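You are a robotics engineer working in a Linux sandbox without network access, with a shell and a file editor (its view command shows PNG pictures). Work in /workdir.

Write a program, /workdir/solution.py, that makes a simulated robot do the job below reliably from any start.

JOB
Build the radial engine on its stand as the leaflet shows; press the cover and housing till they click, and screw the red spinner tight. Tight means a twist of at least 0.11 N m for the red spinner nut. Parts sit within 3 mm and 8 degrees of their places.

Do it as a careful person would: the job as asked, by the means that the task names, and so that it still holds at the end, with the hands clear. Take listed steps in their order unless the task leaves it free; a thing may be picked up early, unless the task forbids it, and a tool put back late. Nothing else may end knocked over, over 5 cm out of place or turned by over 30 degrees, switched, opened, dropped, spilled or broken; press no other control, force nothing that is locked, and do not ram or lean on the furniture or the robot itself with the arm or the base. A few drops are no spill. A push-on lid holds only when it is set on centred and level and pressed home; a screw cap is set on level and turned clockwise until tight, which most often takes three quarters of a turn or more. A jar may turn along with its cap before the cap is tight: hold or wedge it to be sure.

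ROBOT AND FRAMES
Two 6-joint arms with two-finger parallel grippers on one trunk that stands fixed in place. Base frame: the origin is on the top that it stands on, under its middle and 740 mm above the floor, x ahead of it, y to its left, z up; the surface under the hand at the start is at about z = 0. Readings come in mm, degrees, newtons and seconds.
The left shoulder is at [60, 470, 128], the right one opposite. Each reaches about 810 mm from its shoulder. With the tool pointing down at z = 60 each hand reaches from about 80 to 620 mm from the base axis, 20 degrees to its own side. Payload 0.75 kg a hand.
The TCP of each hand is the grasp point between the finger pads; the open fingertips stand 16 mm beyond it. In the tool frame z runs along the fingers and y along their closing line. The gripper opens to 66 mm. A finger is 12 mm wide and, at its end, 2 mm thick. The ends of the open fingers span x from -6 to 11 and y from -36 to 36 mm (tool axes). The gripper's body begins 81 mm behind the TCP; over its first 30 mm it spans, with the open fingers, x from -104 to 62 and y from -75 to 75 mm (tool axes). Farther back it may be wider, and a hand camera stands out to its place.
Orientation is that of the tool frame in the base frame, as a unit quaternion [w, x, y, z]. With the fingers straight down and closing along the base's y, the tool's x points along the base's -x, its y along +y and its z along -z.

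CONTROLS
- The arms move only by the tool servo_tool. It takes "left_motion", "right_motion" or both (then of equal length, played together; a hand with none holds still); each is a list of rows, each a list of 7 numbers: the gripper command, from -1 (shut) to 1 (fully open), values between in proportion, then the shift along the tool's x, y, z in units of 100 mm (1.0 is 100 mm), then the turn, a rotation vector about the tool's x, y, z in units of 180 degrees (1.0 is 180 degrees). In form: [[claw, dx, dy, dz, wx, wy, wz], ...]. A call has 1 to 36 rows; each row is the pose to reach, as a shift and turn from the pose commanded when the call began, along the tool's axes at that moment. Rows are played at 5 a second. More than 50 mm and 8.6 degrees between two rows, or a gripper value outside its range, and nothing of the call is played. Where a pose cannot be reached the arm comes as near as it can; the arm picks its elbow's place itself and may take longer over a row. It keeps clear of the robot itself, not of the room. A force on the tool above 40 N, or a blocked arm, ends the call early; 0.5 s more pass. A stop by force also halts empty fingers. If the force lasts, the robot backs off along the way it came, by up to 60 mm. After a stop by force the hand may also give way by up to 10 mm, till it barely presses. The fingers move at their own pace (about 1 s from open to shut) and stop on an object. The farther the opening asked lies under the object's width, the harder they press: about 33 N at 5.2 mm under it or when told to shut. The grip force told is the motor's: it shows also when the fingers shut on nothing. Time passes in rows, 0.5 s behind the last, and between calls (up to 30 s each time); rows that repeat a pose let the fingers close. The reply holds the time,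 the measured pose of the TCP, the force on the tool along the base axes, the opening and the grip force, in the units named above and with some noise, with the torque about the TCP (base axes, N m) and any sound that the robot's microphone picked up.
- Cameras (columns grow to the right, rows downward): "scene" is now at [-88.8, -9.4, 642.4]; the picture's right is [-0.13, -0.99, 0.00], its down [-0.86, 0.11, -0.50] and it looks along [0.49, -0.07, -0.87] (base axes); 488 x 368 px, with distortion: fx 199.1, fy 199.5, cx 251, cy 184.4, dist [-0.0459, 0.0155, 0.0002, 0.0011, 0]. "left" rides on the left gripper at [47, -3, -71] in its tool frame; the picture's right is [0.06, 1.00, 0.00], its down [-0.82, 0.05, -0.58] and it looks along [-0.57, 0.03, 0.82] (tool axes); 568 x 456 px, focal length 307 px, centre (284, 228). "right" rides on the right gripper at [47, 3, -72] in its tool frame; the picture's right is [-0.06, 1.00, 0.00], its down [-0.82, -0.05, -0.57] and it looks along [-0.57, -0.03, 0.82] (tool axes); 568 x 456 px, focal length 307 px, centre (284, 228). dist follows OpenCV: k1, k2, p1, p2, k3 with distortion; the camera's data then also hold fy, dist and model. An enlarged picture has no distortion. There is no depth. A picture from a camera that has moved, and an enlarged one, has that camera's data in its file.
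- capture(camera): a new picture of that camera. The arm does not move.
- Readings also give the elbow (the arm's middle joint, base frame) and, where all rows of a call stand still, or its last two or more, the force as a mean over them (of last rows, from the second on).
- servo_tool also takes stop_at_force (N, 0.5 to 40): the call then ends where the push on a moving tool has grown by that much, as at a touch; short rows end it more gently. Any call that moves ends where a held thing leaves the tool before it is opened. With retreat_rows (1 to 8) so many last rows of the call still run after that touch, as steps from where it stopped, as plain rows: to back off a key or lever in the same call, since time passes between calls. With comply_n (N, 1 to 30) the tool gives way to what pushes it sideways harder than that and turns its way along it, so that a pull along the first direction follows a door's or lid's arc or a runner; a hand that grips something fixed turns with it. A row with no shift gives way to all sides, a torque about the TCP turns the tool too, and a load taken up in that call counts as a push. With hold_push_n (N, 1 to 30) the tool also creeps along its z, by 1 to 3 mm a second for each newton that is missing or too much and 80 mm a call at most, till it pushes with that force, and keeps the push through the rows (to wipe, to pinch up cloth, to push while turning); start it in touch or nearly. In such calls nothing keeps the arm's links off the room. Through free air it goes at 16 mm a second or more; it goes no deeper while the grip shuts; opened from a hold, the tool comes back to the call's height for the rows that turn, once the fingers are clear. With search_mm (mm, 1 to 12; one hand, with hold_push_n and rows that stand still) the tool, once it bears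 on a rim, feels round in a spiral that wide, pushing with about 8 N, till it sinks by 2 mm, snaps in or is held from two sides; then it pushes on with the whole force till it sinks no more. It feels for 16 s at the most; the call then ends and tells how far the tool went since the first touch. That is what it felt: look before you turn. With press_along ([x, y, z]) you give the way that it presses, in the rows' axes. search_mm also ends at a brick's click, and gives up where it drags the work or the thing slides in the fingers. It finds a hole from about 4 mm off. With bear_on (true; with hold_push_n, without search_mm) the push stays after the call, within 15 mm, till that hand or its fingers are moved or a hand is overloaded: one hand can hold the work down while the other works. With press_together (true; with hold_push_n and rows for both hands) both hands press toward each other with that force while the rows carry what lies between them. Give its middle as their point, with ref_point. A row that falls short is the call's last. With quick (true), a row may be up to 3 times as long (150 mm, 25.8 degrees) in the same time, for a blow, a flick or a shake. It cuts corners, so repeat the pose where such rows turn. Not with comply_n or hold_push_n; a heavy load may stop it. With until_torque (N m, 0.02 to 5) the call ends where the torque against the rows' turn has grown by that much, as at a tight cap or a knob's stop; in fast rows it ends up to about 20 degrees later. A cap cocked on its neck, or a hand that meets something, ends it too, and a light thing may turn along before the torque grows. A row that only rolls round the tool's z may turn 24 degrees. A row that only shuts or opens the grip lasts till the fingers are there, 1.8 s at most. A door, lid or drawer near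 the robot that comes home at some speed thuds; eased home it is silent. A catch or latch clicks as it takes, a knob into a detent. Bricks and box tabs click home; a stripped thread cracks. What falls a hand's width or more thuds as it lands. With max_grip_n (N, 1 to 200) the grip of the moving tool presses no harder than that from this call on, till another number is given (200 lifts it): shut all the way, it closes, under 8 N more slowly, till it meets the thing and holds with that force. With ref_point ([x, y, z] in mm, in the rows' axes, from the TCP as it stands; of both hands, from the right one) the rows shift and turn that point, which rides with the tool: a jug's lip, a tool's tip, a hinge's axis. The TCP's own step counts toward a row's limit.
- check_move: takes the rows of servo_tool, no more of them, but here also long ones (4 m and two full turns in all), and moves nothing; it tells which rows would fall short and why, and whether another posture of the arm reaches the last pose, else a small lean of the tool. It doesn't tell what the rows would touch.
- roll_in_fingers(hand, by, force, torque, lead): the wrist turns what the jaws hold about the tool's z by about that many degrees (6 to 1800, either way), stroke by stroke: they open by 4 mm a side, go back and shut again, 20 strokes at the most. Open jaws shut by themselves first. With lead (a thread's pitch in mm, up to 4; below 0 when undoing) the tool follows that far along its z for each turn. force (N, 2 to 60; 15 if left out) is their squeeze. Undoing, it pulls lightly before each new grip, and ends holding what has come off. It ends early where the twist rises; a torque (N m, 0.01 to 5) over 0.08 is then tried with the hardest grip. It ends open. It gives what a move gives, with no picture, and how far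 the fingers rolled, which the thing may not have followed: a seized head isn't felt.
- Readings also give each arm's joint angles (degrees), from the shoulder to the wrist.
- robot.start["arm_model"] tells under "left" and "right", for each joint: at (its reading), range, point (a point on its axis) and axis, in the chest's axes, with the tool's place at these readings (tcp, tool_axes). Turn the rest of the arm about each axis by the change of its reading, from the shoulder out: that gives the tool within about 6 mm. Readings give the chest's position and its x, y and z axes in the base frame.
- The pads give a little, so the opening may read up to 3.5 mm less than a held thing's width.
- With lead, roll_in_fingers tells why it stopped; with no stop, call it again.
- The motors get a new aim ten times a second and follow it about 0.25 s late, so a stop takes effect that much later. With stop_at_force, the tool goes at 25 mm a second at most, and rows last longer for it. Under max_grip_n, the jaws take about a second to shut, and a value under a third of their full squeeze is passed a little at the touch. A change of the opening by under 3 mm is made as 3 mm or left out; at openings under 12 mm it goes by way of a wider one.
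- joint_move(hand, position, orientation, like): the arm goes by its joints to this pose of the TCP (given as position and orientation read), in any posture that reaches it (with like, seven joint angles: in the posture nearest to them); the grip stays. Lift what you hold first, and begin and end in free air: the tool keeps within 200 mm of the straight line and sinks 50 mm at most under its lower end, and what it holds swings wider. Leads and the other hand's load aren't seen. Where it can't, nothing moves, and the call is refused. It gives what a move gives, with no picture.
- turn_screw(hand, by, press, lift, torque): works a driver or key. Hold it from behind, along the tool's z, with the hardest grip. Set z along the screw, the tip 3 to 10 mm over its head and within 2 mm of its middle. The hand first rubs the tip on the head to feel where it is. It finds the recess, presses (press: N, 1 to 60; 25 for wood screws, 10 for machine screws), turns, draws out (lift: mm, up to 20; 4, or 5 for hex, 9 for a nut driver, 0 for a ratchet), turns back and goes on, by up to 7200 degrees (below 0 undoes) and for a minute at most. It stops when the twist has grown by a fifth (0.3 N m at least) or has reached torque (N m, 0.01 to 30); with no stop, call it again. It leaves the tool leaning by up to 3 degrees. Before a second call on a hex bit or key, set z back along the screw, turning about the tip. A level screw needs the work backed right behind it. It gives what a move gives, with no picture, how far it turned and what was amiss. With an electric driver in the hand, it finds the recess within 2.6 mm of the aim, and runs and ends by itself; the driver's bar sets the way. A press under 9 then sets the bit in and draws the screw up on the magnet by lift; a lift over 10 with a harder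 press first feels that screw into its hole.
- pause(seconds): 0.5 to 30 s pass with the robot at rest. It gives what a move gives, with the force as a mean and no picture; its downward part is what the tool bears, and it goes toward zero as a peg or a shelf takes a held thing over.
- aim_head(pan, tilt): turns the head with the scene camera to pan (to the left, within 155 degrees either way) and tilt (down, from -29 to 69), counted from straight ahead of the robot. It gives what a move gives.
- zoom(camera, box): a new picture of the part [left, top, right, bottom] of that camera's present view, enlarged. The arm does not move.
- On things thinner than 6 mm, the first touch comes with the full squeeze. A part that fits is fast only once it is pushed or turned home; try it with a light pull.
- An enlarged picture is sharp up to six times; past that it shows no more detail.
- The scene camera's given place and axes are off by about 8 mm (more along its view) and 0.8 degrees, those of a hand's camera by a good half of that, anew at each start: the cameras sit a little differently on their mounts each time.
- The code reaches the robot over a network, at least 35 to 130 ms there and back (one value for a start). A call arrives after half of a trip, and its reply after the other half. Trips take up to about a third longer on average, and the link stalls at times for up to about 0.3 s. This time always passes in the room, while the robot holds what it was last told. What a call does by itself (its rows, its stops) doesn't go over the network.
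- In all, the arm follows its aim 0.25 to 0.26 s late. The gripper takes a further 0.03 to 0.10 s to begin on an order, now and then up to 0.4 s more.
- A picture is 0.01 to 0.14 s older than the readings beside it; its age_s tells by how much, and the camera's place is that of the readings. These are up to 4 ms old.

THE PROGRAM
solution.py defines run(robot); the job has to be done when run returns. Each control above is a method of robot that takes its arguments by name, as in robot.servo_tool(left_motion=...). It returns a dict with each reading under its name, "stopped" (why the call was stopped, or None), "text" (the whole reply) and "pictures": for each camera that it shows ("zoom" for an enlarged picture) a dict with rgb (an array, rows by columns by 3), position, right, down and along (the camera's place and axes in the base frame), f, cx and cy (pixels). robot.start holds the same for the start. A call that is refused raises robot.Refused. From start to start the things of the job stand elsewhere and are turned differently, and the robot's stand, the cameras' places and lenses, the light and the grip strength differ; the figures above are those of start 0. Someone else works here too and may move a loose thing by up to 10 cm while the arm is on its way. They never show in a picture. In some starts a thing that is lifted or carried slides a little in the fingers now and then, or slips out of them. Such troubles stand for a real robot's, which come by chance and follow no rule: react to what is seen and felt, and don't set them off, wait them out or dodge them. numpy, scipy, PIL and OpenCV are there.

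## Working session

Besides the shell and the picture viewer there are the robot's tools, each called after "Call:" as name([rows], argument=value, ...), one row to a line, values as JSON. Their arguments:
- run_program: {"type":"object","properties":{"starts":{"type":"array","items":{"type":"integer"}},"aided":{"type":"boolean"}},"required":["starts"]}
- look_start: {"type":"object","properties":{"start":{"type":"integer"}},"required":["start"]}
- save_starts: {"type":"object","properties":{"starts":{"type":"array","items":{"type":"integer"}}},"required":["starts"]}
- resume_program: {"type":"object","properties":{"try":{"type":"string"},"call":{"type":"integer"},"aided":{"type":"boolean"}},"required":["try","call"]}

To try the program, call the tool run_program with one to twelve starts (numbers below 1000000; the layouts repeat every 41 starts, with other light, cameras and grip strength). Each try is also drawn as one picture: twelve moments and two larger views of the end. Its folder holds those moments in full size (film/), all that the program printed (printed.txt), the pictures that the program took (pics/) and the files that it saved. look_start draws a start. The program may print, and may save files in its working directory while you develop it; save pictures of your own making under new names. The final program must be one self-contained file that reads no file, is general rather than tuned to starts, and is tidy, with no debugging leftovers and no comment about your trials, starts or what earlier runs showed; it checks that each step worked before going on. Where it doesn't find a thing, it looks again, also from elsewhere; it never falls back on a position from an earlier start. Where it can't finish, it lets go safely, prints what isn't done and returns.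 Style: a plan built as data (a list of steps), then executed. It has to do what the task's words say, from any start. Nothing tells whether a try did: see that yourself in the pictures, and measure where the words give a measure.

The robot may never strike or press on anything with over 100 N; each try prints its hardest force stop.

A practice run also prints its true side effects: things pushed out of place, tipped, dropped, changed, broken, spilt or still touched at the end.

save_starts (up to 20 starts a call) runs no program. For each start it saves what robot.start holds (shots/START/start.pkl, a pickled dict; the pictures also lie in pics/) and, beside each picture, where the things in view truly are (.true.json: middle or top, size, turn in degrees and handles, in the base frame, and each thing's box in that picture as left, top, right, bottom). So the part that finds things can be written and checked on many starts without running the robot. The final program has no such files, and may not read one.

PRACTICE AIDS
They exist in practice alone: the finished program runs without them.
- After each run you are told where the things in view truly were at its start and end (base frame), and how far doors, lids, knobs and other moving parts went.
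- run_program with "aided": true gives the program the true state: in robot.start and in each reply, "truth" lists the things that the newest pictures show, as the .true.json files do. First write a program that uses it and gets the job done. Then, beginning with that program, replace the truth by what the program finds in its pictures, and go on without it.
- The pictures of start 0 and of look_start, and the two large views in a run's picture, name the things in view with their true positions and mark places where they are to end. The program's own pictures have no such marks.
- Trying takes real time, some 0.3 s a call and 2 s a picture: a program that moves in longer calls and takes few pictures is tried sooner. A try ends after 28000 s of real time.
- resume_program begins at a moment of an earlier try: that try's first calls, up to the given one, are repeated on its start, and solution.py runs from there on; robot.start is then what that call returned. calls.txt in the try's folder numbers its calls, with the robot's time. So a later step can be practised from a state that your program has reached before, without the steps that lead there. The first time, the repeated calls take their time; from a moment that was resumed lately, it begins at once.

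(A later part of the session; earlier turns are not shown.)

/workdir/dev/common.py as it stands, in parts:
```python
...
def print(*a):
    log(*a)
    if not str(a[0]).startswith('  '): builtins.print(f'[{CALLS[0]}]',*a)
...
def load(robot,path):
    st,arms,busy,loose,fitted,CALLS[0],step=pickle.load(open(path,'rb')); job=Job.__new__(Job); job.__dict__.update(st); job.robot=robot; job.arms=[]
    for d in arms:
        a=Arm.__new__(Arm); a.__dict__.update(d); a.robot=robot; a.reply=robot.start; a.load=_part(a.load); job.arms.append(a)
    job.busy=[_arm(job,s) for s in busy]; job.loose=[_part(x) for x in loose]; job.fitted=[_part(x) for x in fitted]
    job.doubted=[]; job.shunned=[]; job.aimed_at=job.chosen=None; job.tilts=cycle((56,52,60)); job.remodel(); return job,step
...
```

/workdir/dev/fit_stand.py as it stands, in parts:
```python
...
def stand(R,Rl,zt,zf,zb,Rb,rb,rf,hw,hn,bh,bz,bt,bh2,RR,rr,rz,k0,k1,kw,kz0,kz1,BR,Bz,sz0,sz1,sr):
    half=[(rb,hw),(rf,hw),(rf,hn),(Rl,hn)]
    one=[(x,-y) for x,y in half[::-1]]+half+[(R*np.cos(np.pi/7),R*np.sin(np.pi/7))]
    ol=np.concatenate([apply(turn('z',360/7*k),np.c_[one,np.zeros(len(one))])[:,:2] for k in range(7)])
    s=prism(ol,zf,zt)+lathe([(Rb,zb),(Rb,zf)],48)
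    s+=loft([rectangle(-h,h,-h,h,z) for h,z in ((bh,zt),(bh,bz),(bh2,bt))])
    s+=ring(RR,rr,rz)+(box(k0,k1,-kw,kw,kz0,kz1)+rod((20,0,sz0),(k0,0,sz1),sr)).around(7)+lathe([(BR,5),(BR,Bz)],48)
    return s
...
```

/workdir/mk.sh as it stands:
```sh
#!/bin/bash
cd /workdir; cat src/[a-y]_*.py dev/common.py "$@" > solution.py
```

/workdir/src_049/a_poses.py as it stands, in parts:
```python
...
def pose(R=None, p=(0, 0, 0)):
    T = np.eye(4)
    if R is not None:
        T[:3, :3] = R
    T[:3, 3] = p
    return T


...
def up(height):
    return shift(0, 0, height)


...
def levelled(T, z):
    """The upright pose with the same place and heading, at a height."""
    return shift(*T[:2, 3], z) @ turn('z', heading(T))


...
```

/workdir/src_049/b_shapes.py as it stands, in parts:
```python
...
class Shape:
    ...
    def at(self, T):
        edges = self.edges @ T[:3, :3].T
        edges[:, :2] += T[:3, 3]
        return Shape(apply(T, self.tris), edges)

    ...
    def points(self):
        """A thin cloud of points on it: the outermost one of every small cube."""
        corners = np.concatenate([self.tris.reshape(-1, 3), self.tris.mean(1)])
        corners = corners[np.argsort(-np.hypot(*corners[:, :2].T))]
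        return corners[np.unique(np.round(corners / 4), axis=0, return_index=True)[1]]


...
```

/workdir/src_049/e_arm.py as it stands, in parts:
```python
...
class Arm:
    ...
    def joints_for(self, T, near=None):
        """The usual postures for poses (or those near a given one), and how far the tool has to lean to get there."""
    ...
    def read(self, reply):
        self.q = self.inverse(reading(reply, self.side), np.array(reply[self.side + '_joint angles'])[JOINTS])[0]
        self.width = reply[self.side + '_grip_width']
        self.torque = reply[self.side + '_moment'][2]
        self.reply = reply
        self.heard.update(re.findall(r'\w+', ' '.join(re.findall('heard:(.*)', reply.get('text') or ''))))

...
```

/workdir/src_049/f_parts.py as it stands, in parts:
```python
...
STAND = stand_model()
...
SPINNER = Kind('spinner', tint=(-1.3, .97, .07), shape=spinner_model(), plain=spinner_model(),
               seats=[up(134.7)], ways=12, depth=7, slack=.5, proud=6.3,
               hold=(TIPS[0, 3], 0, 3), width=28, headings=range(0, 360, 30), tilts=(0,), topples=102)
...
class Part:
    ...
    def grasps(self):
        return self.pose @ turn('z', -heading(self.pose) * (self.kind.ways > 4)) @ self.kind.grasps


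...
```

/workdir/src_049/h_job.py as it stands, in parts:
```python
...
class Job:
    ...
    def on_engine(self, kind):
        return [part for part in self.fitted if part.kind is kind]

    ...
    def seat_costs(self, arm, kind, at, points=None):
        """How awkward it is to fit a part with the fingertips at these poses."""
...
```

```bash
cd /workdir && cat > dev/reach.py <<'EOF'
import glob,pickle,sys,os,re
src=''.join(open(f).read() for f in sorted(glob.glob('src/[a-y]_*.py')))+open('dev/common.py').read()
import builtins
exec(src)
class R: start={}
rows=[]
for d in sorted(glob.glob('runs/04[0-9]_start*')):
    best=None
    for f in glob.glob(d+'/s_*.pkl'):
        try: st=pickle.load(open(f,'rb'))
        except Exception as e: continue
        if st[-1]=='screw the spinner tight': best=f
    if not best: continue
    job,step=load(R,best)
    part=job.on_engine(SPINNER)[0]; grasps=part.pose@up(4)@SPINNER.grasps
    others = sum((p.kind.plain.at(p.pose) for p in job.fitted if p is not part), STAND).points()
    costs=np.array([job.seat_costs(arm, part.kind, job.stand @ grasps, others) for arm in job.arms])
    a,g=np.unravel_index((costs - [[arm in job.busy] for arm in job.arms]).argmin(), costs.shape)
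    arm,grasp,top=job.arms[a],grasps[g],job.engine_points[:,2].max()
    T=levelled(job.stand, top + 30 - grasp[2, 3]) @ grasp
    q,miss=arm.joints_for(T); q2,m2=arm.joints_for(job.stand@grasp)
    allm=arm.joints_for(levelled(job.stand, top + 30 - grasp[2, 3]) @ grasps)[1]
    builtins.print(d[5:],a,g,costs[a,g].round(1),miss.round(1),q.round(0),'|',m2.round(1),q2.round(0),job.stand[:2,3].round(0),allm.round(0))
EOF
cd /workdir && OMP_NUM_THREADS=1 python3 dev/reach.py 2>&1 | tail -90
```

```text
040_start123 0 6 7.2 5.2 [  57.   47.   20.   -3.  107. -154.] | 0.0 [  57.   46.   33.   -3.  100. -154.] [363.  18.] [ 5.  0. 51.  7.  0. 61.  5.  0. 54.  5.  0. 35.  5.  0.  3.  5. 29.  0.  5. 51.  0.  5. 61.  0.  5. 54.  0.  5. 34.  0.  5.  3.  0.  5.  0. 29.]
040_start124 0 12 43.6 10.5 [ 55.  47.  20.  -5. 103. 152.] | 3.9 [ 55.  52.  20.  -5. 104. 152.] [410.  15.] [11. 55.  0. 11. 36.  0. 11. 14.  4. 11.  0. 35. 11.  0. 55. 15.  0. 61. 11.  0. 55. 11.  0. 37. 11.  4.  6. 11. 35.  0. 11. 55.  0. 11. 61.  0.]
040_start125 0 3 3.3 2.5 [ 55.  46.  20.   4. 108. 145.] | 0.0 [ 55.  42.  39.   4.  96. 145.] [382.  29.] [  2.   0.  28.   2.   0.  49.   4.   0.  60.   2.   0.  99.   2.   0.  33.   2.   0.   1.   3.  27.   0.   3.  49.   0.   3.  60.   0.   3. 102.   0.   3.  33.   0.   2.   1.   0.]
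040_start126 0 6 6.4 4.7 [  56.   47.   20.   -1.  109. -155.] | 0.0 [  56.   46.   32.   -1.  102. -155.] [375.  16.] [  5.   0.  50.   6.   0.  60.   5.   0.  54.   5.   0.  35.   5.   0.   3.   5.  28.   0.   5.  96.   0.   5.  60.   0.   5. 100.   0.   5.  35.   0.   5.   3.   0.   5.   0.  29.]
040_start127 0 0 7.0 4.3 [ 54.  46.  20.   3. 110. 145.] | 0.0 [ 54.  46.  32.   3. 103. 145.] [375.   8.] [ 4.  0. 49.  5.  0. 60.  4.  0. 54.  4.  0. 35.  4.  0.  4.  4. 27.  0.  4. 90.  0.  4. 60.  0.  4. 54.  0.  4. 35.  0.  4.  4.  0.  4.  0. 28.]
040_start131 0 6 7.2 4.6 [  55.   47.   20.    1.  108. -157.] | 0.0 [  55.   45.   34.    0.  100. -156.] [365.  23.] [  5.   0.  50.   5.   0.  60.   5.   0.  54.   5.   0.  35.   5.   0.   4.   5.  27.   0.   5.  50.   0.   5.  60.   0.   5. 107.   0.   5.  35.   0.   5.   3.   0.   5.   0.  28.]
040_start132 0 9 9.8 6.7 [  55.   47.   20.   -1.  109. -119.] | 0.0 [  55.   49.   25.   -1.  107. -119.] [364.   7.] [ 7.  0. 51. 11.  0. 61.  7.  0. 55.  7.  0. 37.  7.  0.  6.  7. 29.  0.  7. 51.  0.  7. 61.  0.  7. 55.  0.  7. 37.  0.  7.  6.  0.  7.  0. 30.]
040_start137 0 24 10.9 4.8 [ 56.  47.  20.  -0. 109. 149.] | 0.0 [ 55.  47.  30.   0. 103. 148.] [377.  20.] [  5.   0.   3.   5.  28.   0.   5.  96.   0.   5.  60.   0.   5. 100.   0.   5.  35.   0.   5.   3.   0.   5.   0.  29.   5.   0.  50.   8.   0.  60.   5.   0.  98.   5.   0.  35.]
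040_start138 0 18 10.6 6.3 [  56.   47.   20.   -3.  109. -155.] | 0.0 [  56.   48.   28.   -3.  105. -155.] [372.  24.] [  6. 103.   0.   6.  36.   0.   6.  15.   0.   6.   0.  29.   6.   0.  50.   7.   0.  60.   6.   0.  55.   6.   0.  37.   6.   0.   6.   6.  28.   0.   6.  98.   0.   6.  60.   0.]
040_start139 0 21 7.9 5.3 [  55.   46.   20.   -0.  110. -130.] | 0.0 [  55.   46.   32.   -0.  103. -130.] [383.  19.] [ 5. 55.  0.  5. 37.  0.  5.  6.  0.  5.  0. 28.  5.  0. 49.  5.  0. 60.  5.  0. 55.  5.  0. 37.  5.  0.  6.  5. 27.  0.  5. 90.  0.  5. 60.  0.]
040_start140 0 6 6.4 4.1 [  56.   46.   20.    0.  107. -149.] | 0.0 [  56.   44.   35.   -0.   98. -149.] [369.  22.] [ 4.  0. 50. 10.  0. 60.  4.  0. 54.  4.  0. 34.  4.  0.  2.  4. 28.  0.  4. 50.  0.  4. 60.  0.  4. 54.  0.  4. 34.  0.  4.  2.  0.  4.  0. 29.]
040_start142 0 6 8.4 5.1 [  56.   47.   20.   -1.  108. -154.] | 0.0 [  56.   47.   29.   -1.  104. -154.] [377.  14.] [  5.   0.  50.   7.   0.  60.   5.   0. 100.   5.   0.  35.   5.   0.   4.   5.  28.   0.   5.  98.   0.   5.  60.   0.   5. 102.   0.   5.  35.   0.   5.   4.   0.   5.   0.  29.]
041_start139 0 21 8.0 6.0 [  55.   46.   20.   -0.  109. -130.] | 0.0 [  55.   47.   29.   -0.  105. -130.] [385.  18.] [ 6. 55.  0.  6. 37.  0.  6.  6.  0.  6.  0. 29.  6.  0. 50.  6.  0. 60.  6.  0. 55.  6.  0. 37.  6.  0.  6.  6. 28.  0.  6. 94.  0.  6. 60.  0.]
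041_start140 0 6 9.3 3.6 [  56.   46.   20.    0.  108. -149.] | 0.0 [  56.   42.   38.   -0.   96. -149.] [365.  23.] [  4.   0.  49.  10.   0.  60.   4.   0. 104.   4.   0.  34.   4.   0.   3.   4.  27.   0.   4.  49.   0.   4.  60.   0.   4. 106.   0.   4.  34.   0.   4.   2.   0.   4.   0.  28.]
041_start166 0 15 3.8 2.8 [  55.   46.   20.    4.  108. -125.] | 0.0 [  55.   42.   38.    4.   96. -125.] [363.  23.] [  3.   1.   0.   3.   0.  28.   3.   0.  49.   4.   0.  60.   3.   0. 101.   3.   0.  34.   3.   0.   1.   3.  27.   0.   3.  49.   0.   3.  60.   0.   3. 103.   0.   3.  33.   0.]
041_start167 0 6 6.4 4.9 [  56.   47.   20.   -1.  109. -155.] | 0.0 [  56.   46.   33.   -1.  102. -155.] [372.  -1.] [  5.   0.  50.   6.   0.  60.   5.   0.  55.   5.   0.  36.   5.   0.   4.   5.  28.   0.   5.  97.   0.   5.  60.   0.   5. 102.   0.   5.  35.   0.   5.   4.   0.   5.   0.  29.]
041_start169 0 24 6.0 4.9 [ 55.  47.  20.   0. 109. 141.] | 0.0 [ 56.  46.  32.  -0. 102. 141.] [377.   7.] [ 5.  0.  5.  5. 27.  0.  5. 96.  0.  5. 60.  0.  5. 55.  0.  5. 36.  0.  5.  4.  0.  5.  0. 28.  5.  0. 50.  5.  0. 60.  5.  0. 55.  5.  0. 36.]
041_start170 0 6 10.6 6.4 [  57.   47.   20.   -4.  107. -156.] | 0.0 [  57.   48.   28.   -4.  104. -156.] [370.  10.] [  6.   0.  51.   7.   0.  61.   6.   0.  55.   6.   0.  36.   6.   0.   5.   6.  29.   0.   6.  51.   0.   6.  61.   0.   6. 111.   0.   6.  36.   0.   6.  14.   0.   6.   0.  30.]
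041_start171 0 0 9.9 6.0 [ 55.  47.  20.   1. 110. 146.] | 0.0 [ 55.  49.  26.   1. 108. 146.] [375.  13.] [  6.   0.  50.   7.   0.  99.   6.   0.  55.   6.   0.  37.   6.   0.   6.   6.  28.   0.   6.  90.   0.   6. 102.   0.   6.  55.   0.   6.  36.   0.   6.  15.   0.   6.   0.  29.]
041_start175 0 27 4.1 4.1 [ 54.  46.  20.   4. 110. 144.] | 0.0 [ 54.  44.  36.   4. 100. 144.] [382.  15.] [ 4.  0. 36.  4.  0.  4.  4. 27.  0.  4. 49.  0.  4. 60.  0.  4. 54.  0.  4. 35.  0.  4.  4.  0.  4.  0. 28.  4.  0. 49.  4.  0. 60.  4.  0. 54.]
041_start176 0 6 6.0 4.5 [  56.   46.   20.    0.  108. -156.] | 0.0 [  56.   45.   34.    0.  100. -156.] [381.  16.] [  5.   0.  50.   5.   0.  60.   4.   0. 100.   4.   0.  35.   5.   0.   4.   5.  28.   0.   5.  98.   0.   5.  60.   0.   5. 103.   0.   5.  35.   0.   5.   3.   0.   5.   0.  28.]
041_start177 0 0 7.2 5.7 [ 56.  47.  20.  -1. 109. 143.] | 0.0 [ 56.  47.  29.  -1. 104. 143.] [384.  11.] [ 6.  0. 50.  6.  0. 60.  6.  0. 55.  6.  0. 36.  6.  0.  5.  6. 28.  0.  6. 96.  0.  6. 60.  0.  6. 55.  0.  6. 36.  0.  6. 14.  0.  6.  0. 29.]
041_start182 0 0 8.3 4.8 [ 56.  47.  20.  -2. 111. 152.] | 0.0 [ 56.  45.  34.  -3. 103. 152.] [381.  33.] [ 5.  0. 52. 11.  0. 61.  5.  0. 88.  5.  0. 32.  5.  0.  0.  5. 30.  0.  5. 52.  0.  5. 61.  0.  5. 90.  0.  5. 32.  0.  5.  0.  0.  5.  0. 31.]
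042_start174 0 6 8.5 5.3 [  54.   47.   20.    2.  110. -156.] | 0.0 [  55.   46.   32.    2.  103. -156.] [372.  22.] [ 5.  0. 50.  6.  0. 60.  5.  0. 55.  5.  0. 36.  5.  0.  5.  5. 28.  0.  5. 91.  0.  5. 60.  0.  5. 55.  0.  5. 36.  0.  5. 15.  0.  5.  0. 28.]
042_start205 0 9 11.8 3.9 [ 57.  47.  20.  -3. 108. 145.] | 0.0 [ 57.  45.  35.  -3. 100. 146.] [365.  22.] [  4.  34.   0.   4.   2.   0.   4.   0.  28.   4.   0.  49.   5.   0.  60.   4.   0. 102.   4.   0.  34.   4.   0.   2.   4.  27.   0.   4.  49.   0.   4.  60.   0.   4. 104.   0.]
042_start206 0 15 11.1 6.1 [  57.   47.   20.   -5.  107. -151.] | 0.0 [  57.   50.   25.   -5.  105. -151.] [374.   4.] [  6.  35.   0.   6.   4.   0.   6.   0.  30.   6.   0.  51.   9.   0.  61.   6.   0. 108.   6.   0.  35.   6.   0.   4.   6.  29.   0.   6. 107.   0.   6.  61.   0.   6. 110.   0.]
042_start208 0 6 7.7 5.2 [  56.   47.   20.   -1.  108. -155.] | 0.0 [  56.   46.   33.   -1.  101. -155.] [381.  11.] [  5.   0.  50.   6.   0.  60.   5.   0. 101.   5.   0.  35.   5.   0.   4.   5.  28.   0.   5.  99.   0.   5.  60.   0.   5. 103.   0.   5.  35.   0.   5.   4.   0.   5.   0.  29.]
042_start211 0 6 8.6 5.9 [  57.   47.   20.   -4.  108. -156.] | 0.0 [  57.   48.   28.   -4.  104. -156.] [382.  33.] [  6.   0.  50.   6.   0.  60.   6.   0. 105.   6.   0.  36.   6.   0.   5.   6.  28.   0.   6. 103.   0.   6.  60.   0.   6. 108.   0.   6.  36.   0.   6.  14.   0.   6.   0.  29.]
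042_start212 0 6 8.7 6.1 [  54.   47.   20.    1.  110. -154.] | 0.0 [  55.   48.   28.    1.  106. -154.] [367.  16.] [ 6.  0. 50.  7.  0. 60.  6.  0. 55.  6.  0. 37.  6.  0.  6.  6. 28.  0.  6. 91.  0.  6. 60.  0.  6. 55.  0.  6. 37.  0.  6. 15.  0.  6.  0. 29.]
042_start214 0 9 9.5 6.5 [  55.   47.   20.   -1.  109. -119.] | 0.0 [  55.   49.   26.   -1.  107. -119.] [371.  11.] [ 6.  0. 51. 12.  0. 61.  6.  0. 55.  6.  0. 37.  6.  0.  6.  6. 29.  0.  6. 95.  0.  6. 61.  0.  6. 55.  0.  6. 37.  0.  6.  6.  0.  6.  0. 29.]
042_start216 0 33 4.9 4.0 [  54.   46.   20.    4.  109. -156.] | 0.0 [  54.   44.   35.    3.  100. -156.] [373.  16.] [ 4.  0. 35.  4.  0.  4.  4. 27.  0.  4. 91.  0.  4. 60.  0.  4. 54.  0.  4. 35.  0.  4.  3.  0.  4.  0. 28.  4.  0. 49.  4.  0. 60.  4.  0. 54.]
042_start218 0 33 9.9 6.1 [  56.   47.   20.   -1.  109. -156.] | 0.0 [  56.   48.   29.   -2.  105. -156.] [369.  22.] [  6.   0.  36.   6.   0.   5.   6.  29.   0.   6.  99.   0.   6.  61.   0.   6. 103.   0.   6.  36.   0.   6.  14.   0.   6.   0.  29.   6.   0.  51.   6.   0.  61.   6.   0. 101.]
042_start219 0 30 7.2 5.0 [  56.   47.   20.   -0.  109. -152.] | 0.0 [  56.   46.   32.   -0.  102. -152.] [372.  30.] [  5.   0.   4.   5.  28.   0.   5.  97.   0.   5.  60.   0.   5. 102.   0.   5.  35.   0.   5.   4.   0.   5.   0.  28.   5.   0.  50.   8.   0.  60.   5.   0.  55.   5.   0.  36.]
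042_start221 0 6 11.2 6.6 [ 55.  46.  20.  -0. 109. 141.] | 0.0 [ 55.  48.  28.  -0. 105. 141.] [366.  20.] [ 7.  6.  0.  7.  0. 30.  7.  0. 51.  7.  0. 61.  7.  0. 56.  7.  0. 37.  7.  0.  6.  7. 29.  0.  7. 98.  0.  7. 61.  0.  7. 55.  0.  7. 37.  0.]
042_start223 0 6 5.6 4.3 [  56.   47.   20.   -2.  111. -148.] | 0.0 [  56.   45.   35.   -3.  102. -148.] [379.  19.] [ 4.  0. 85. 11.  1. 61.  4.  0. 85.  4.  0. 32.  4.  0.  0.  4. 30.  0.  4. 87.  0.  4. 97.  1.  4. 87.  0.  4. 31.  0.  4.  0.  0.  4.  0. 31.]
043_start207 0 12 6.7 2.9 [  55.   46.   20.    4.  108. -155.] | 0.0 [  55.   44.   35.    4.   98. -155.] [373.  24.] [  3.   1.   0.   3.   0.  28.   3.   0.  49.   5.   0.  60.   3.   0. 101.   3.   0.  34.   3.   0.   1.   3.  27.   0.   3.  49.   0.   3.  60.   0.   3. 103.   0.   3.  33.   0.]
043_start209 0 9 5.6 4.4 [  54.   46.   20.    3.  109. -125.] | 0.0 [  54.   45.   34.    3.  101. -125.] [372.  17.] [ 4.  0. 50.  6.  0. 60.  4.  0. 55.  4.  0. 36.  4.  0.  4.  4. 27.  0.  4. 92.  0.  4. 60.  0.  4. 55.  0.  4. 35.  0.  4.  4.  0.  4.  0. 28.]
043_start210 0 24 6.2 5.0 [ 55.  47.  20.   0. 109. 141.] | 0.0 [ 55.  46.  32.   0. 102. 141.] [371.  41.] [  5.   0.   4.   5.  28.   0.   5.  97.   0.   5.  60.   0.   5. 101.   0.   5.  35.   0.   5.   4.   0.   5.   0.  29.   5.   0.  50.   5.   0.  60.   5.   0.  54.   5.   0.  35.]
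043_start213 0 6 6.5 4.2 [  56.   47.   20.    1.  108. -156.] | 0.0 [  56.   45.   34.    0.  100. -156.] [374.  20.] [  4.   0.  50.   5.   0.  60.   4.   0. 102.   4.   0.  35.   4.   0.   3.   4.  27.   0.   4.  50.   0.   4.  60.   0.   4. 105.   0.   4.  34.   0.   4.   3.   0.   4.   0.  28.]
043_start215 0 6 6.8 5.0 [  54.   47.   20.    2.  110. -155.] | 0.0 [  54.   46.   32.    2.  103. -155.] [368.  30.] [  5.   0.  50.   6.   0.  99.   5.   0.  55.   5.   0.  36.   5.   0.   4.   5.  28.   0.   5.  90.   0.   5. 101.   0.   5.  55.   0.   5.  35.   0.   5.   4.   0.   5.   0.  29.]
043_start217 0 3 6.7 4.3 [ 56.  46.  20.   0. 108.  54.] | 0.0 [ 56.  46.  32.   0. 101.  54.] [368.  21.] [  4. 102.   0.   4.  35.   0.   4.   3.   0.   4.   0.  28.   4.   0.  50.   5.   0.  60.   4.   0.  99.   4.   0.  35.   4.   0.   3.   4.  27.   0.   4.  97.   0.   4.  60.   0.]
043_start220 0 18 8.4 5.9 [  56.   47.   20.   -3.  109. -155.] | 0.0 [  56.   48.   28.   -3.  105. -155.] [374.  10.] [  6. 101.   0.   6.  36.   0.   6.  15.   0.   6.   0.  29.   6.   0.  50.   7.   0.  60.   6.   0.  55.   6.   0.  36.   6.   0.   5.   6.  28.   0.   6.  96.   0.   6.  60.   0.]
043_start222 0 0 6.3 4.3 [ 56.  46.  20.   0. 107. 151.] | 0.0 [ 56.  44.  35.   0.  98. 151.] [375.  30.] [  4.   0.  50.  10.   0.  60.   4.   0.  54.   4.   0.  35.   4.   0.   3.   4.  28.   0.   4.  50.   0.   4.  60.   0.   4. 109.   0.   4.  34.   0.   4.   2.   0.   4.   0.  29.]
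043_start224 0 6 7.5 5.3 [  56.   47.   20.   -1.  108. -154.] | 0.0 [  56.   47.   29.   -1.  103. -154.] [362.  19.] [  5.   0.  50.   6.   0.  60.   5.   0. 102.   5.   0.  35.   5.   0.   4.   5.  28.   0.   5. 100.   0.   5.  60.   0.   5. 104.   0.   5.  35.   0.   5.   4.   0.   5.   0.  29.]
043_start246 0 6 9.5 4.9 [  57.   47.   20.   -3.  107. -155.] | 0.0 [  57.   46.   33.   -3.  100. -155.] [367.  15.] [  5.   0.  50.   6.   0.  60.   5.   0.  54.   5.   0.  35.   5.   0.   4.   5.  28.   0.   5.  50.   0.   5.  60.   0.   5. 110.   0.   5.  35.   0.   5.   3.   0.   5.   0.  29.]
043_start247 0 15 9.7 5.8 [  57.   47.   20.   -5.  108. -151.] | 0.0 [  57.   48.   29.   -5.  103. -151.] [384.   6.] [  6.  35.   0.   6.  14.   0.   6.   0.  29.   6.   0.  51.   9.   0.  61.   6.   0. 105.   6.   0.  36.   6.   0.   5.   6.  29.   0.   6. 104.   0.   6.  61.   0.   6. 108.   0.]
043_start253 0 6 10.5 6.3 [  54.   47.   20.    1.  110. -154.] | 0.0 [  55.   48.   28.    1.  106. -154.] [361.  14.] [ 6.  0. 50.  8.  0. 60.  6.  0. 55.  6.  0. 37.  6.  0.  6.  6. 29.  0.  6. 92.  0.  6. 60.  0.  6. 55.  0.  6. 37.  0.  6.  6.  0.  6.  0. 29.]
047_start287 0 33 8.6 5.1 [ 57.  47.  20.  -3. 107. 146.] | 0.0 [ 57.  45.  33.  -3. 100. 146.] [373.   8.] [  6.   0.  60.   5.   0.  54.   5.   0.  35.   5.   0.   4.   5.  28.   0.   5.  50.   0.   5.  60.   0.   5. 110.   0.   5.  35.   0.   5.   3.   0.   5.   0.  29.   5.   0.  50.]
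047_start288 0 33 8.8 5.9 [ 57.  47.  20.  -5. 108. 118.] | 0.0 [ 57.  48.  29.  -5. 103. 118.] [384.   7.] [  6.   0.  51.   9.   0.  61.   6.   0. 106.   6.   0.  36.   6.   0.   5.   6.  29.   0.   6. 104.   0.   6.  61.   0.   6. 108.   0.   6.  35.   0.   6.  14.   0.   6.   0.  29.]
047_start289 0 6 5.3 2.7 [  55.   46.   20.    4.  108. -155.] | 0.0 [  55.   41.   39.    4.   95. -154.] [373.  22.] [  3.   0.  49.   5.   0.  60.   3.   0. 100.   3.   0.  33.   3.   0.   1.   3.  27.   0.   3.  49.   0.   3.  60.   0.   3. 102.   0.   3.  33.   0.   3.   1.   0.   3.   0.  28.]
047_start290 0 9 6.8 4.8 [  56.   47.   20.   -1.  109. -125.] | 0.0 [  56.   45.   33.   -1.  101. -125.] [379.  11.] [  5.   0.  50.   6.   0.  60.   5.   0.  99.   5.   0.  35.   5.   0.   4.   5.  28.   0.   5.  97.   0.   5.  60.   0.   5. 101.   0.   5.  35.   0.   5.   4.   0.   5.   0.  29.]
047_start293 0 0 7.9 6.0 [ 57.  47.  20.  -4. 108. 144.] | 0.0 [ 57.  48.  29.  -4. 104. 144.] [359.  18.] [  6.   0.  51.   6.   0.  61.   6.   0. 106.   6.   0.  36.   6.   0.   5.   6.  29.   0.   6.  50.   0.   6.  61.   0.   6. 108.   0.   6.  36.   0.   6.   5.   0.   6.   0.  29.]
047_start294 0 9 7.7 5.6 [  55.   47.   20.    1.  110. -154.] | 0.0 [  55.   47.   30.    1.  105. -154.] [363.  23.] [ 6.  0. 28.  6.  0. 85.  7.  0. 97.  6.  0. 55.  6.  0. 37.  6.  0.  6.  6. 28.  0.  6. 87.  0.  6. 99.  0.  6. 55.  0.  6. 36.  0.  6. 15.  0.]
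047_start295 0 6 6.1 4.4 [  56.   47.   20.    1.  108. -156.] | 0.0 [  56.   45.   34.    0.  100. -156.] [364.   4.] [  4.   0.  50.   5.   0.  60.   4.   0.  54.   4.   0.  35.   4.   0.   3.   4.  27.   0.   4.  50.   0.   4.  60.   0.   4. 105.   0.   4.  34.   0.   4.   3.   0.   4.   0.  28.]
047_start296 0 9 10.2 6.6 [  55.   47.   20.   -1.  109. -119.] | 0.0 [  55.   49.   25.   -1.  107. -119.] [372.  13.] [ 7.  0. 51. 11.  0. 61.  7.  0. 55.  7.  0. 37.  7.  0.  6.  7. 29.  0.  7. 96.  0.  7. 60.  0.  7. 56.  0.  7. 37.  0.  7.  6.  0.  7.  0. 29.]
047_start298 0 18 2.9 2.6 [  55.   46.   20.    4.  111. -156.] | 0.0 [  55.   42.   39.    3.   99. -156.] [366.  18.] [ 3. 53.  0.  3. 34.  0.  3.  1.  0.  3.  0. 27.  3.  0. 49.  3.  0. 60.  3.  0. 53.  3.  0. 34.  3.  0.  2.  3. 26.  0.  3. 49.  0.  3. 60.  0.]
047_start299 0 6 10.3 3.9 [ 56.  46.  20.   0. 109. 144.] | 0.0 [ 56.  46.  32.   0. 101. 144.] [383.  15.] [ 4.  2.  0.  4.  0. 28.  4.  0. 50.  5.  0. 60.  4.  0. 97.  4.  0. 35.  4.  0.  3.  4. 27.  0.  4. 95.  0.  4. 60.  0.  4. 99.  0.  4. 34.  0.]
047_start301 0 6 6.6 5.0 [  56.   47.   20.   -0.  109. -151.] | 0.0 [  56.   46.   33.   -0.  102. -151.] [363.   7.] [  5.   0.  50.   8.   0.  60.   5.   0.  99.   5.   0.  35.   5.   0.   4.   5.  28.   0.   5.  97.   0.   5.  60.   0.   5. 101.   0.   5.  35.   0.   5.   4.   0.   5.   0.  29.]
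047_start304 0 6 5.2 3.9 [  56.   46.   20.    0.  107. -149.] | 0.0 [  56.   44.   35.   -0.   98. -149.] [373.  19.] [  4.   0.  50.  10.   0.  60.   4.   0. 105.   4.   0.  34.   4.   0.   2.   4.  28.   0.   4.  50.   0.   4.  60.   0.   4. 107.   0.   4.  34.   0.   4.   2.   0.   4.   0.  29.]
048_start291 0 0 8.1 6.0 [ 54.  46.  20.   3. 108. 145.] | 0.0 [ 54.  48.  27.   3. 105. 145.] [390.   3.] [  6.   0.  50.   7.   0.  60.   6.   0. 104.   6.   0.  37.   6.   0.   6.   6.  29.   0.   6.  50.   0.   6.  60.   0.   6. 106.   0.   6.  36.   0.   6.  15.   0.   6.   0.  29.]
048_start292 0 0 7.1 5.4 [ 56.  47.  20.   0. 108. 141.] | 0.0 [ 55.  47.  30.   0. 103. 141.] [384.   7.] [  5.   0.  50.   5.   0.  60.   5.   0.  55.   5.   0.  36.   5.   0.   5.   5.  28.   0.   5.  99.   0.   5.  60.   0.   5. 104.   0.   5.  36.   0.   5.   5.   0.   5.   0.  29.]
048_start293 0 0 8.0 6.0 [ 57.  47.  20.  -4. 108. 144.] | 0.0 [ 57.  48.  28.  -4. 104. 144.] [359.  17.] [  6.   0.  50.   6.   0.  60.   6.   0. 106.   6.   0.  36.   6.   0.   5.   6.  28.   0.   6.  50.   0.   6.  60.   0.   6. 108.   0.   6.  36.   0.   6.  14.   0.   6.   0.  29.]
048_start297 0 0 13.9 5.6 [ 55.  47.  20.   2. 109. 144.] | 0.0 [ 54.  48.  27.   2. 106. 144.] [381.  12.] [ 6.  0. 50.  6.  0. 60.  6.  0. 55.  6.  0. 37.  6.  0.  6.  6. 28.  0.  6. 92.  0.  6. 60.  0.  6. 55.  0.  6. 36.  0.  6. 15.  0.  6.  0. 28.]
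048_start299 0 0 13.7 3.9 [ 56.  46.  20.   0. 109. 144.] | 0.0 [ 56.  46.  31.   0. 102. 144.] [383.  15.] [ 4.  0. 50.  5.  0. 60.  4.  0. 54.  4.  0. 35.  4.  0.  3.  4. 27.  0.  4. 95.  0.  4. 60.  0.  4. 99.  0.  4. 34.  0.  4.  3.  0.  4.  0. 28.]
048_start300 0 3 12.0 5.8 [  56.   47.   20.   -1.  109. -157.] | 0.0 [  56.   46.   32.   -2.  103. -157.] [361.   5.] [  6.   0.  60.   6.   0.  55.   6.   0.  36.   6.   0.   5.   6.  28.   0.   6.  97.   0.   6.  60.   0.   6. 102.   0.   6.  36.   0.   6.  14.   0.   6.   0.  29.   6.   0.  50.]
048_start302 0 33 9.0 5.9 [ 56.  47.  20.  -3. 109. 114.] | 0.0 [ 56.  48.  28.  -3. 105. 114.] [358.  18.] [ 6.  0. 50.  6.  0. 60.  6.  0. 55.  6.  0. 37.  6.  0.  6.  6. 28.  0.  6. 96.  0.  6. 60.  0.  6. 55.  0.  6. 36.  0.  6. 15.  0.  6.  0. 29.]
048_start303 0 0 8.7 5.7 [ 55.  46.  20.  -0. 109. 141.] | 0.0 [ 55.  47.  29.   0. 105. 141.] [376.   6.] [ 6.  0. 50.  6.  0. 60.  6.  0. 55.  6.  0. 37.  6.  0.  5.  6. 28.  0.  6. 93.  0.  6. 60.  0.  6. 55.  0.  6. 36.  0.  6. 16.  0.  6.  0. 29.]
048_start305 0 0 10.6 6.9 [ 56.  47.  20.  -2. 108. 147.] | 0.0 [ 56.  50.  24.  -2. 108. 147.] [368.  12.] [  7.   0.  50.   9.   0.  60.   7.   0.  56.   7.   0.  37.   7.   0.   7.   7.  28.   0.   7.  50.   0.   7.  60.   0.   7. 106.   0.   7.  37.   0.   7.   7.   0.   7.   0.  29.]
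048_start306 0 0 6.4 5.1 [ 56.  47.  20.  -1. 109. 146.] | 0.0 [ 56.  46.  32.  -1. 102. 146.] [371.  24.] [  5.   0.  50.   6.   0.  60.   5.   0. 101.   5.   0.  36.   5.   0.   4.   5.  28.   0.   5.  99.   0.   5.  60.   0.   5. 103.   0.   5.  35.   0.   5.   4.   0.   5.   0.  28.]
048_start328 0 3 6.3 5.1 [  57.   47.   20.   -3.  107. -154.] | 0.0 [  57.   46.   32.   -3.  100. -154.] [382.  21.] [ 6.  0. 60.  5.  0. 54.  5.  0. 35.  5.  0.  4.  5. 28.  0.  5. 50.  0.  5. 60.  0.  5. 54.  0.  5. 35.  0.  5.  4.  0.  5.  0. 29.  5.  0. 50.]
048_start336 0 6 6.9 4.5 [  56.   47.   20.    1.  108. -156.] | 0.0 [  56.   44.   35.    1.   99. -156.] [367.  10.] [  5.   0.  50.   5.   0.  60.   5.   0. 104.   5.   0.  35.   5.   0.   4.   5.  27.   0.   5.  50.   0.   5.  60.   0.   5. 106.   0.   5.  35.   0.   5.   3.   0.   5.   0.  28.]
049_start291 0 0 5.4 4.1 [ 54.  46.  20.   3. 110. 145.] | 0.0 [ 54.  44.  35.   4. 101. 145.] [384.   7.] [  4.   0.  50.   5.   0.  99.   4.   0.  54.   4.   0.  35.   4.   0.   3.   4.  27.   0.   4.  90.   0.   4. 102.   0.   4.  54.   0.   4.  34.   0.   4.   3.   0.   4.   0.  28.]
049_start297 0 0 8.4 5.7 [ 55.  47.  20.   2. 109. 144.] | 0.0 [ 55.  47.  30.   2. 104. 144.] [381.  12.] [ 6.  0. 50.  6.  0. 60.  6.  0. 55.  6.  0. 37.  6.  0.  6.  6. 28.  0.  6. 93.  0.  6. 60.  0.  6. 55.  0.  6. 36.  0.  6. 15.  0.  6.  0. 28.]
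049_start299 0 6 5.7 4.3 [  56.   46.   20.    0.  108. -156.] | 0.0 [  56.   45.   34.    0.  100. -156.] [384.  14.] [  4.   0.  50.   5.   0.  60.   4.   0.  99.   4.   0.  35.   4.   0.   3.   4.  27.   0.   4.  97.   0.   4.  60.   0.   4. 101.   0.   4.  35.   0.   4.   3.   0.   4.   0.  28.]
049_start305 0 0 9.6 6.6 [ 56.  47.  20.  -2. 109. 148.] | 0.0 [ 56.  49.  26.  -2. 107. 148.] [366.  12.] [  7.   0.  51.   9.   0.  60.   7.   0.  55.   7.   0.  37.   7.   0.   6.   7.  29.   0.   7.  99.   0.   7.  60.   0.   7. 104.   0.   7.  37.   0.   7.   6.   0.   7.   0.  29.]
049_start329 0 6 8.3 6.0 [  57.   47.   20.   -5.  108. -152.] | 0.0 [  57.   48.   29.   -5.  103. -152.] [376.  17.] [  6.   0.  50.   9.   0.  60.   6.   0. 107.   6.   0.  36.   6.   0.   5.   6.  28.   0.   6. 105.   0.   6.  60.   0.   6. 109.   0.   6.  36.   0.   6.  14.   0.   6.   0.  29.]
049_start330 0 6 3.0 2.4 [  55.   46.   20.    4.  108. -155.] | 0.0 [  55.   42.   38.    4.   96. -155.] [376.   7.] [  2.   0.  49.   4.   0.  60.   2.   0.  98.   2.   0.  34.   2.   0.   1.   2.  27.   0.   2.  97.   0.   2.  60.   0.   2. 101.   0.   2.  33.   0.   2.   1.   0.   2.   0.  27.]
049_start331 0 6 6.0 4.9 [  56.   47.   20.   -1.  108. -155.] | 0.0 [  56.   46.   32.   -1.  102. -155.] [375.  15.] [  5.   0.  50.   6.   0.  60.   5.   0. 100.   5.   0.  36.   5.   0.   4.   5.  28.   0.   5.  98.   0.   5.  60.   0.   5. 102.   0.   5.  35.   0.   5.   4.   0.   5.   0.  28.]
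049_start332 0 0 7.4 4.7 [ 54.  46.  20.   3. 109. 145.] | 0.0 [ 54.  45.  34.   3. 101. 145.] [387.  21.] [ 5.  0. 50.  6.  0. 60.  5.  0. 55.  5.  0. 36.  5.  0.  4.  5. 28.  0.  5. 50.  0.  5. 60.  0.  5. 55.  0.  5. 35.  0.  5.  4.  0.  5.  0. 28.]
049_start335 0 6 9.5 6.1 [  55.   47.   20.    1.  110. -154.] | 0.0 [  55.   48.   28.    1.  106. -154.] [371.  10.] [ 6.  0. 50.  7.  0. 60.  6.  0. 55.  6.  0. 37.  6.  0.  6.  6. 28.  0.  6. 91.  0.  6. 60.  0.  6. 55.  0.  6. 37.  0.  6. 15.  0.  6.  0. 29.]
049_start339 0 9 5.9 4.7 [ 55.  46.  20.   4. 109. 147.] | 0.0 [ 55.  45.  33.   4. 101. 147.] [361.   3.] [  5.  33.   0.   5.   1.   0.   5.   0.  31.   5.   0.  51.   7.   0.  61.   5.   0.  97.   5.   0.  34.   5.   0.   1.   5.  30.   0.   5.  97.   0.   5. 108.   0.   5.  99.   0.]
049_start344 0 33 8.2 5.5 [ 55.  46.  20.  -0. 109. 141.] | 0.0 [ 55.  47.  29.   0. 105. 141.] [389.   6.] [ 6.  0. 60.  6.  0. 55.  6.  0. 37.  6.  0.  5.  6. 28.  0.  6. 92.  0.  6. 60.  0.  6. 55.  0.  6. 36.  0.  6. 15.  0.  6.  0. 29.  6.  0. 50.]
049_start346 0 6 9.9 6.5 [  56.   47.   20.   -2.  109. -152.] | 0.0 [  56.   50.   25.   -2.  107. -152.] [375.  24.] [  7.   0.  51.   9.   0.  61.   7.   0.  55.   7.   0.  37.   7.   0.   6.   7.  29.   0.   7.  99.   0.   7.  61.   0.   7. 104.   0.   7.  36.   0.   7.  14.   0.   7.   0.  30.]
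```

```bash
cd /workdir && cat dev/stop1.py; echo "STOP='look for hidden parts'" > dev/stop0.py; ./mk.sh dev/stop0.py; python3 - <<'EOF'
import json,glob
for f in sorted(glob.glob('/workdir/runs/050_start20/pics/*.json'))[-70:-50]:
    d=json.load(open(f)); print(f[-25:], d.get('position'), d.get('along'), d.get('right'))
import pickle
s=pickle.load(open('/workdir/shots/0/start.pkl','rb')); print(s['arm_model']['left']['range'])
EOF
```

```text
STOP='calibrate the right arm'
art20/pics/675_right.json [377.5, 31.7, 236.1] [-0.0773, -0.2911, -0.9536] [0.9946, -0.0888, -0.0535]
tart20/pics/676_zoom.json [377.5, 31.8, 236.1] [-0.0779, -0.2922, -0.9532] [0.9946, -0.0883, -0.0542]
art20/pics/678_right.json [378.2, 31.7, 221.6] [-0.0738, -0.2832, -0.9562] [0.9942, -0.0963, -0.0483]
tart20/pics/679_zoom.json [378.4, 31.3, 221.6] [-0.0743, -0.2799, -0.9571] [0.9942, -0.096, -0.0492]
art20/pics/684_right.json [372.9, 22.7, 265.7] [-0.0298, -0.2322, -0.9722] [0.9957, -0.0922, -0.0085]
tart20/pics/685_zoom.json [372.9, 22.7, 265.7] [-0.0299, -0.2322, -0.9722] [0.9957, -0.0922, -0.0085]
tart20/pics/689_left.json [355.9, 279.2, 144.0] [-0.6035, -0.0029, -0.7974] [0.0954, -0.9931, -0.0686]
tart20/pics/690_zoom.json [355.9, 279.2, 143.9] [-0.6034, -0.0029, -0.7974] [0.0954, -0.9931, -0.0686]
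tart20/pics/700_left.json [359.6, 283.0, 137.1] [-0.6251, 0.0185, -0.7803] [0.0769, -0.9934, -0.0853]
tart20/pics/701_zoom.json [359.5, 283.0, 137.1] [-0.6253, 0.0188, -0.7802] [0.0768, -0.9934, -0.0855]
tart20/pics/711_left.json [378.7, -27.0, 234.6] [-0.0036, 0.6168, -0.7872] [-1.0, 0.0019, 0.006]
tart20/pics/712_zoom.json [378.7, -26.9, 234.8] [-0.0035, 0.6167, -0.7873] [-1.0, 0.0019, 0.0058]
tart20/pics/720_left.json [376.8, -27.2, 224.3] [-0.0089, 0.631, -0.7756] [-0.9996, 0.0153, 0.024]
tart20/pics/721_zoom.json [376.8, -27.2, 224.3] [-0.0087, 0.631, -0.7756] [-0.9996, 0.0156, 0.024]
tart20/pics/727_left.json [354.6, -15.2, 274.3] [0.2336, 0.5305, -0.8149] [-0.9344, 0.3544, -0.0371]
tart20/pics/728_zoom.json [354.7, -15.2, 274.1] [0.2337, 0.5305, -0.8149] [-0.9344, 0.3544, -0.0372]
art20/pics/736_scene.json [-78.5, -0.1, 653.1] [0.6146, -0.0007, -0.7888] [-0.0011, -1.0, 0.0]
tart20/pics/737_zoom.json [-78.5, -0.1, 653.1] [0.6146, -0.0007, -0.7888] [-0.0011, -1.0, 0.0]
tart20/pics/738_zoom.json [-78.5, -0.1, 653.1] [0.6146, -0.0007, -0.7888] [-0.0011, -1.0, 0.0]
tart20/pics/739_zoom.json [-78.5, -0.1, 653.1] [0.6146, -0.0007, -0.7888] [-0.0011, -1.0, 0.0]
[[-175.0, 175.0], [-104.0, 70.0], [0.0, 0.0], [2.0, 178.0], [-175.0, 175.0], [-105.0, 126.0], [-175.0, 175.0]]
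```

Call:
run_program(starts=[20], aided=true)

```text
start 20: the program ran to its end; ended at 64 s after 46 calls; force stops 0; side effects: none; picture: runs/051_start20/film.png
truly, at the start (base frame, mm): finned cylinder middle [465.0, 457.0, 16.0], turned 156.0 degrees; finned cylinder middle [420.0, 302.0, 18.0], turned 86.0 degrees; finned cylinder middle [481.0, 193.0, 18.0], turned -68.0 degrees; finned cylinder middle [425.0, 373.0, 18.0], turned 65.0 degrees; finned cylinder middle [308.0, 452.0, 16.0], turned -24.0 degrees; finned cylinder middle [398.0, 208.0, 18.0], turned 20.0 degrees; finned cylinder middle [216.0, 254.0, 18.0], turned -137.0 degrees; planet gear middle [494.0, -41.0, 12.0], turned -101.0 degrees; planet gear middle [328.0, -385.0, 12.0], turned 141.0 degrees; planet gear middle [365.0, -298.0, 12.0], turned 103.0 degrees; planet gear middle [484.0, -394.0, 12.0], turned 8.0 degrees; wooden propeller middle [104.0, -193.0, 7.0], turned -80.0 degrees; crankcase cover middle [435.0, -194.0, 18.0], turned -157.0 degrees; blue gear housing middle [445.0, -320.0, 37.0], turned -90.0 degrees; red spinner nut middle [304.0, 270.0, 21.0], turned -118.0 degrees; engine stand middle [372.0, 15.0, 40.0], turned -90.0 degrees
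truly, at the end (base frame, mm): finned cylinder middle [465.0, 457.0, 16.0], turned 156.0 degrees; finned cylinder middle [420.0, 302.0, 18.0], turned 86.0 degrees; finned cylinder middle [481.0, 193.0, 18.0], turned -68.0 degrees; finned cylinder middle [425.0, 373.0, 18.0], turned 65.0 degrees; finned cylinder middle [308.0, 452.0, 16.0], turned -24.0 degrees; finned cylinder middle [398.0, 208.0, 18.0], turned 20.0 degrees; finned cylinder middle [216.0, 254.0, 18.0], turned -137.0 degrees; planet gear middle [494.0, -41.0, 12.0], turned -101.0 degrees; planet gear middle [328.0, -385.0, 12.0], turned 141.0 degrees; planet gear middle [365.0, -298.0, 12.0], turned 103.0 degrees; planet gear middle [484.0, -394.0, 12.0], turned 8.0 degrees; wooden propeller middle [104.0, -193.0, 7.0], turned -80.0 degrees; crankcase cover middle [435.0, -194.0, 18.0], turned -157.0 degrees; blue gear housing middle [445.0, -320.0, 37.0], turned -90.0 degrees; red spinner nut middle [304.0, 270.0, 21.0], turned -118.0 degrees; engine stand middle [372.0, 15.0, 40.0], turned -90.0 degrees
[46] end t 64.2 real 49
```

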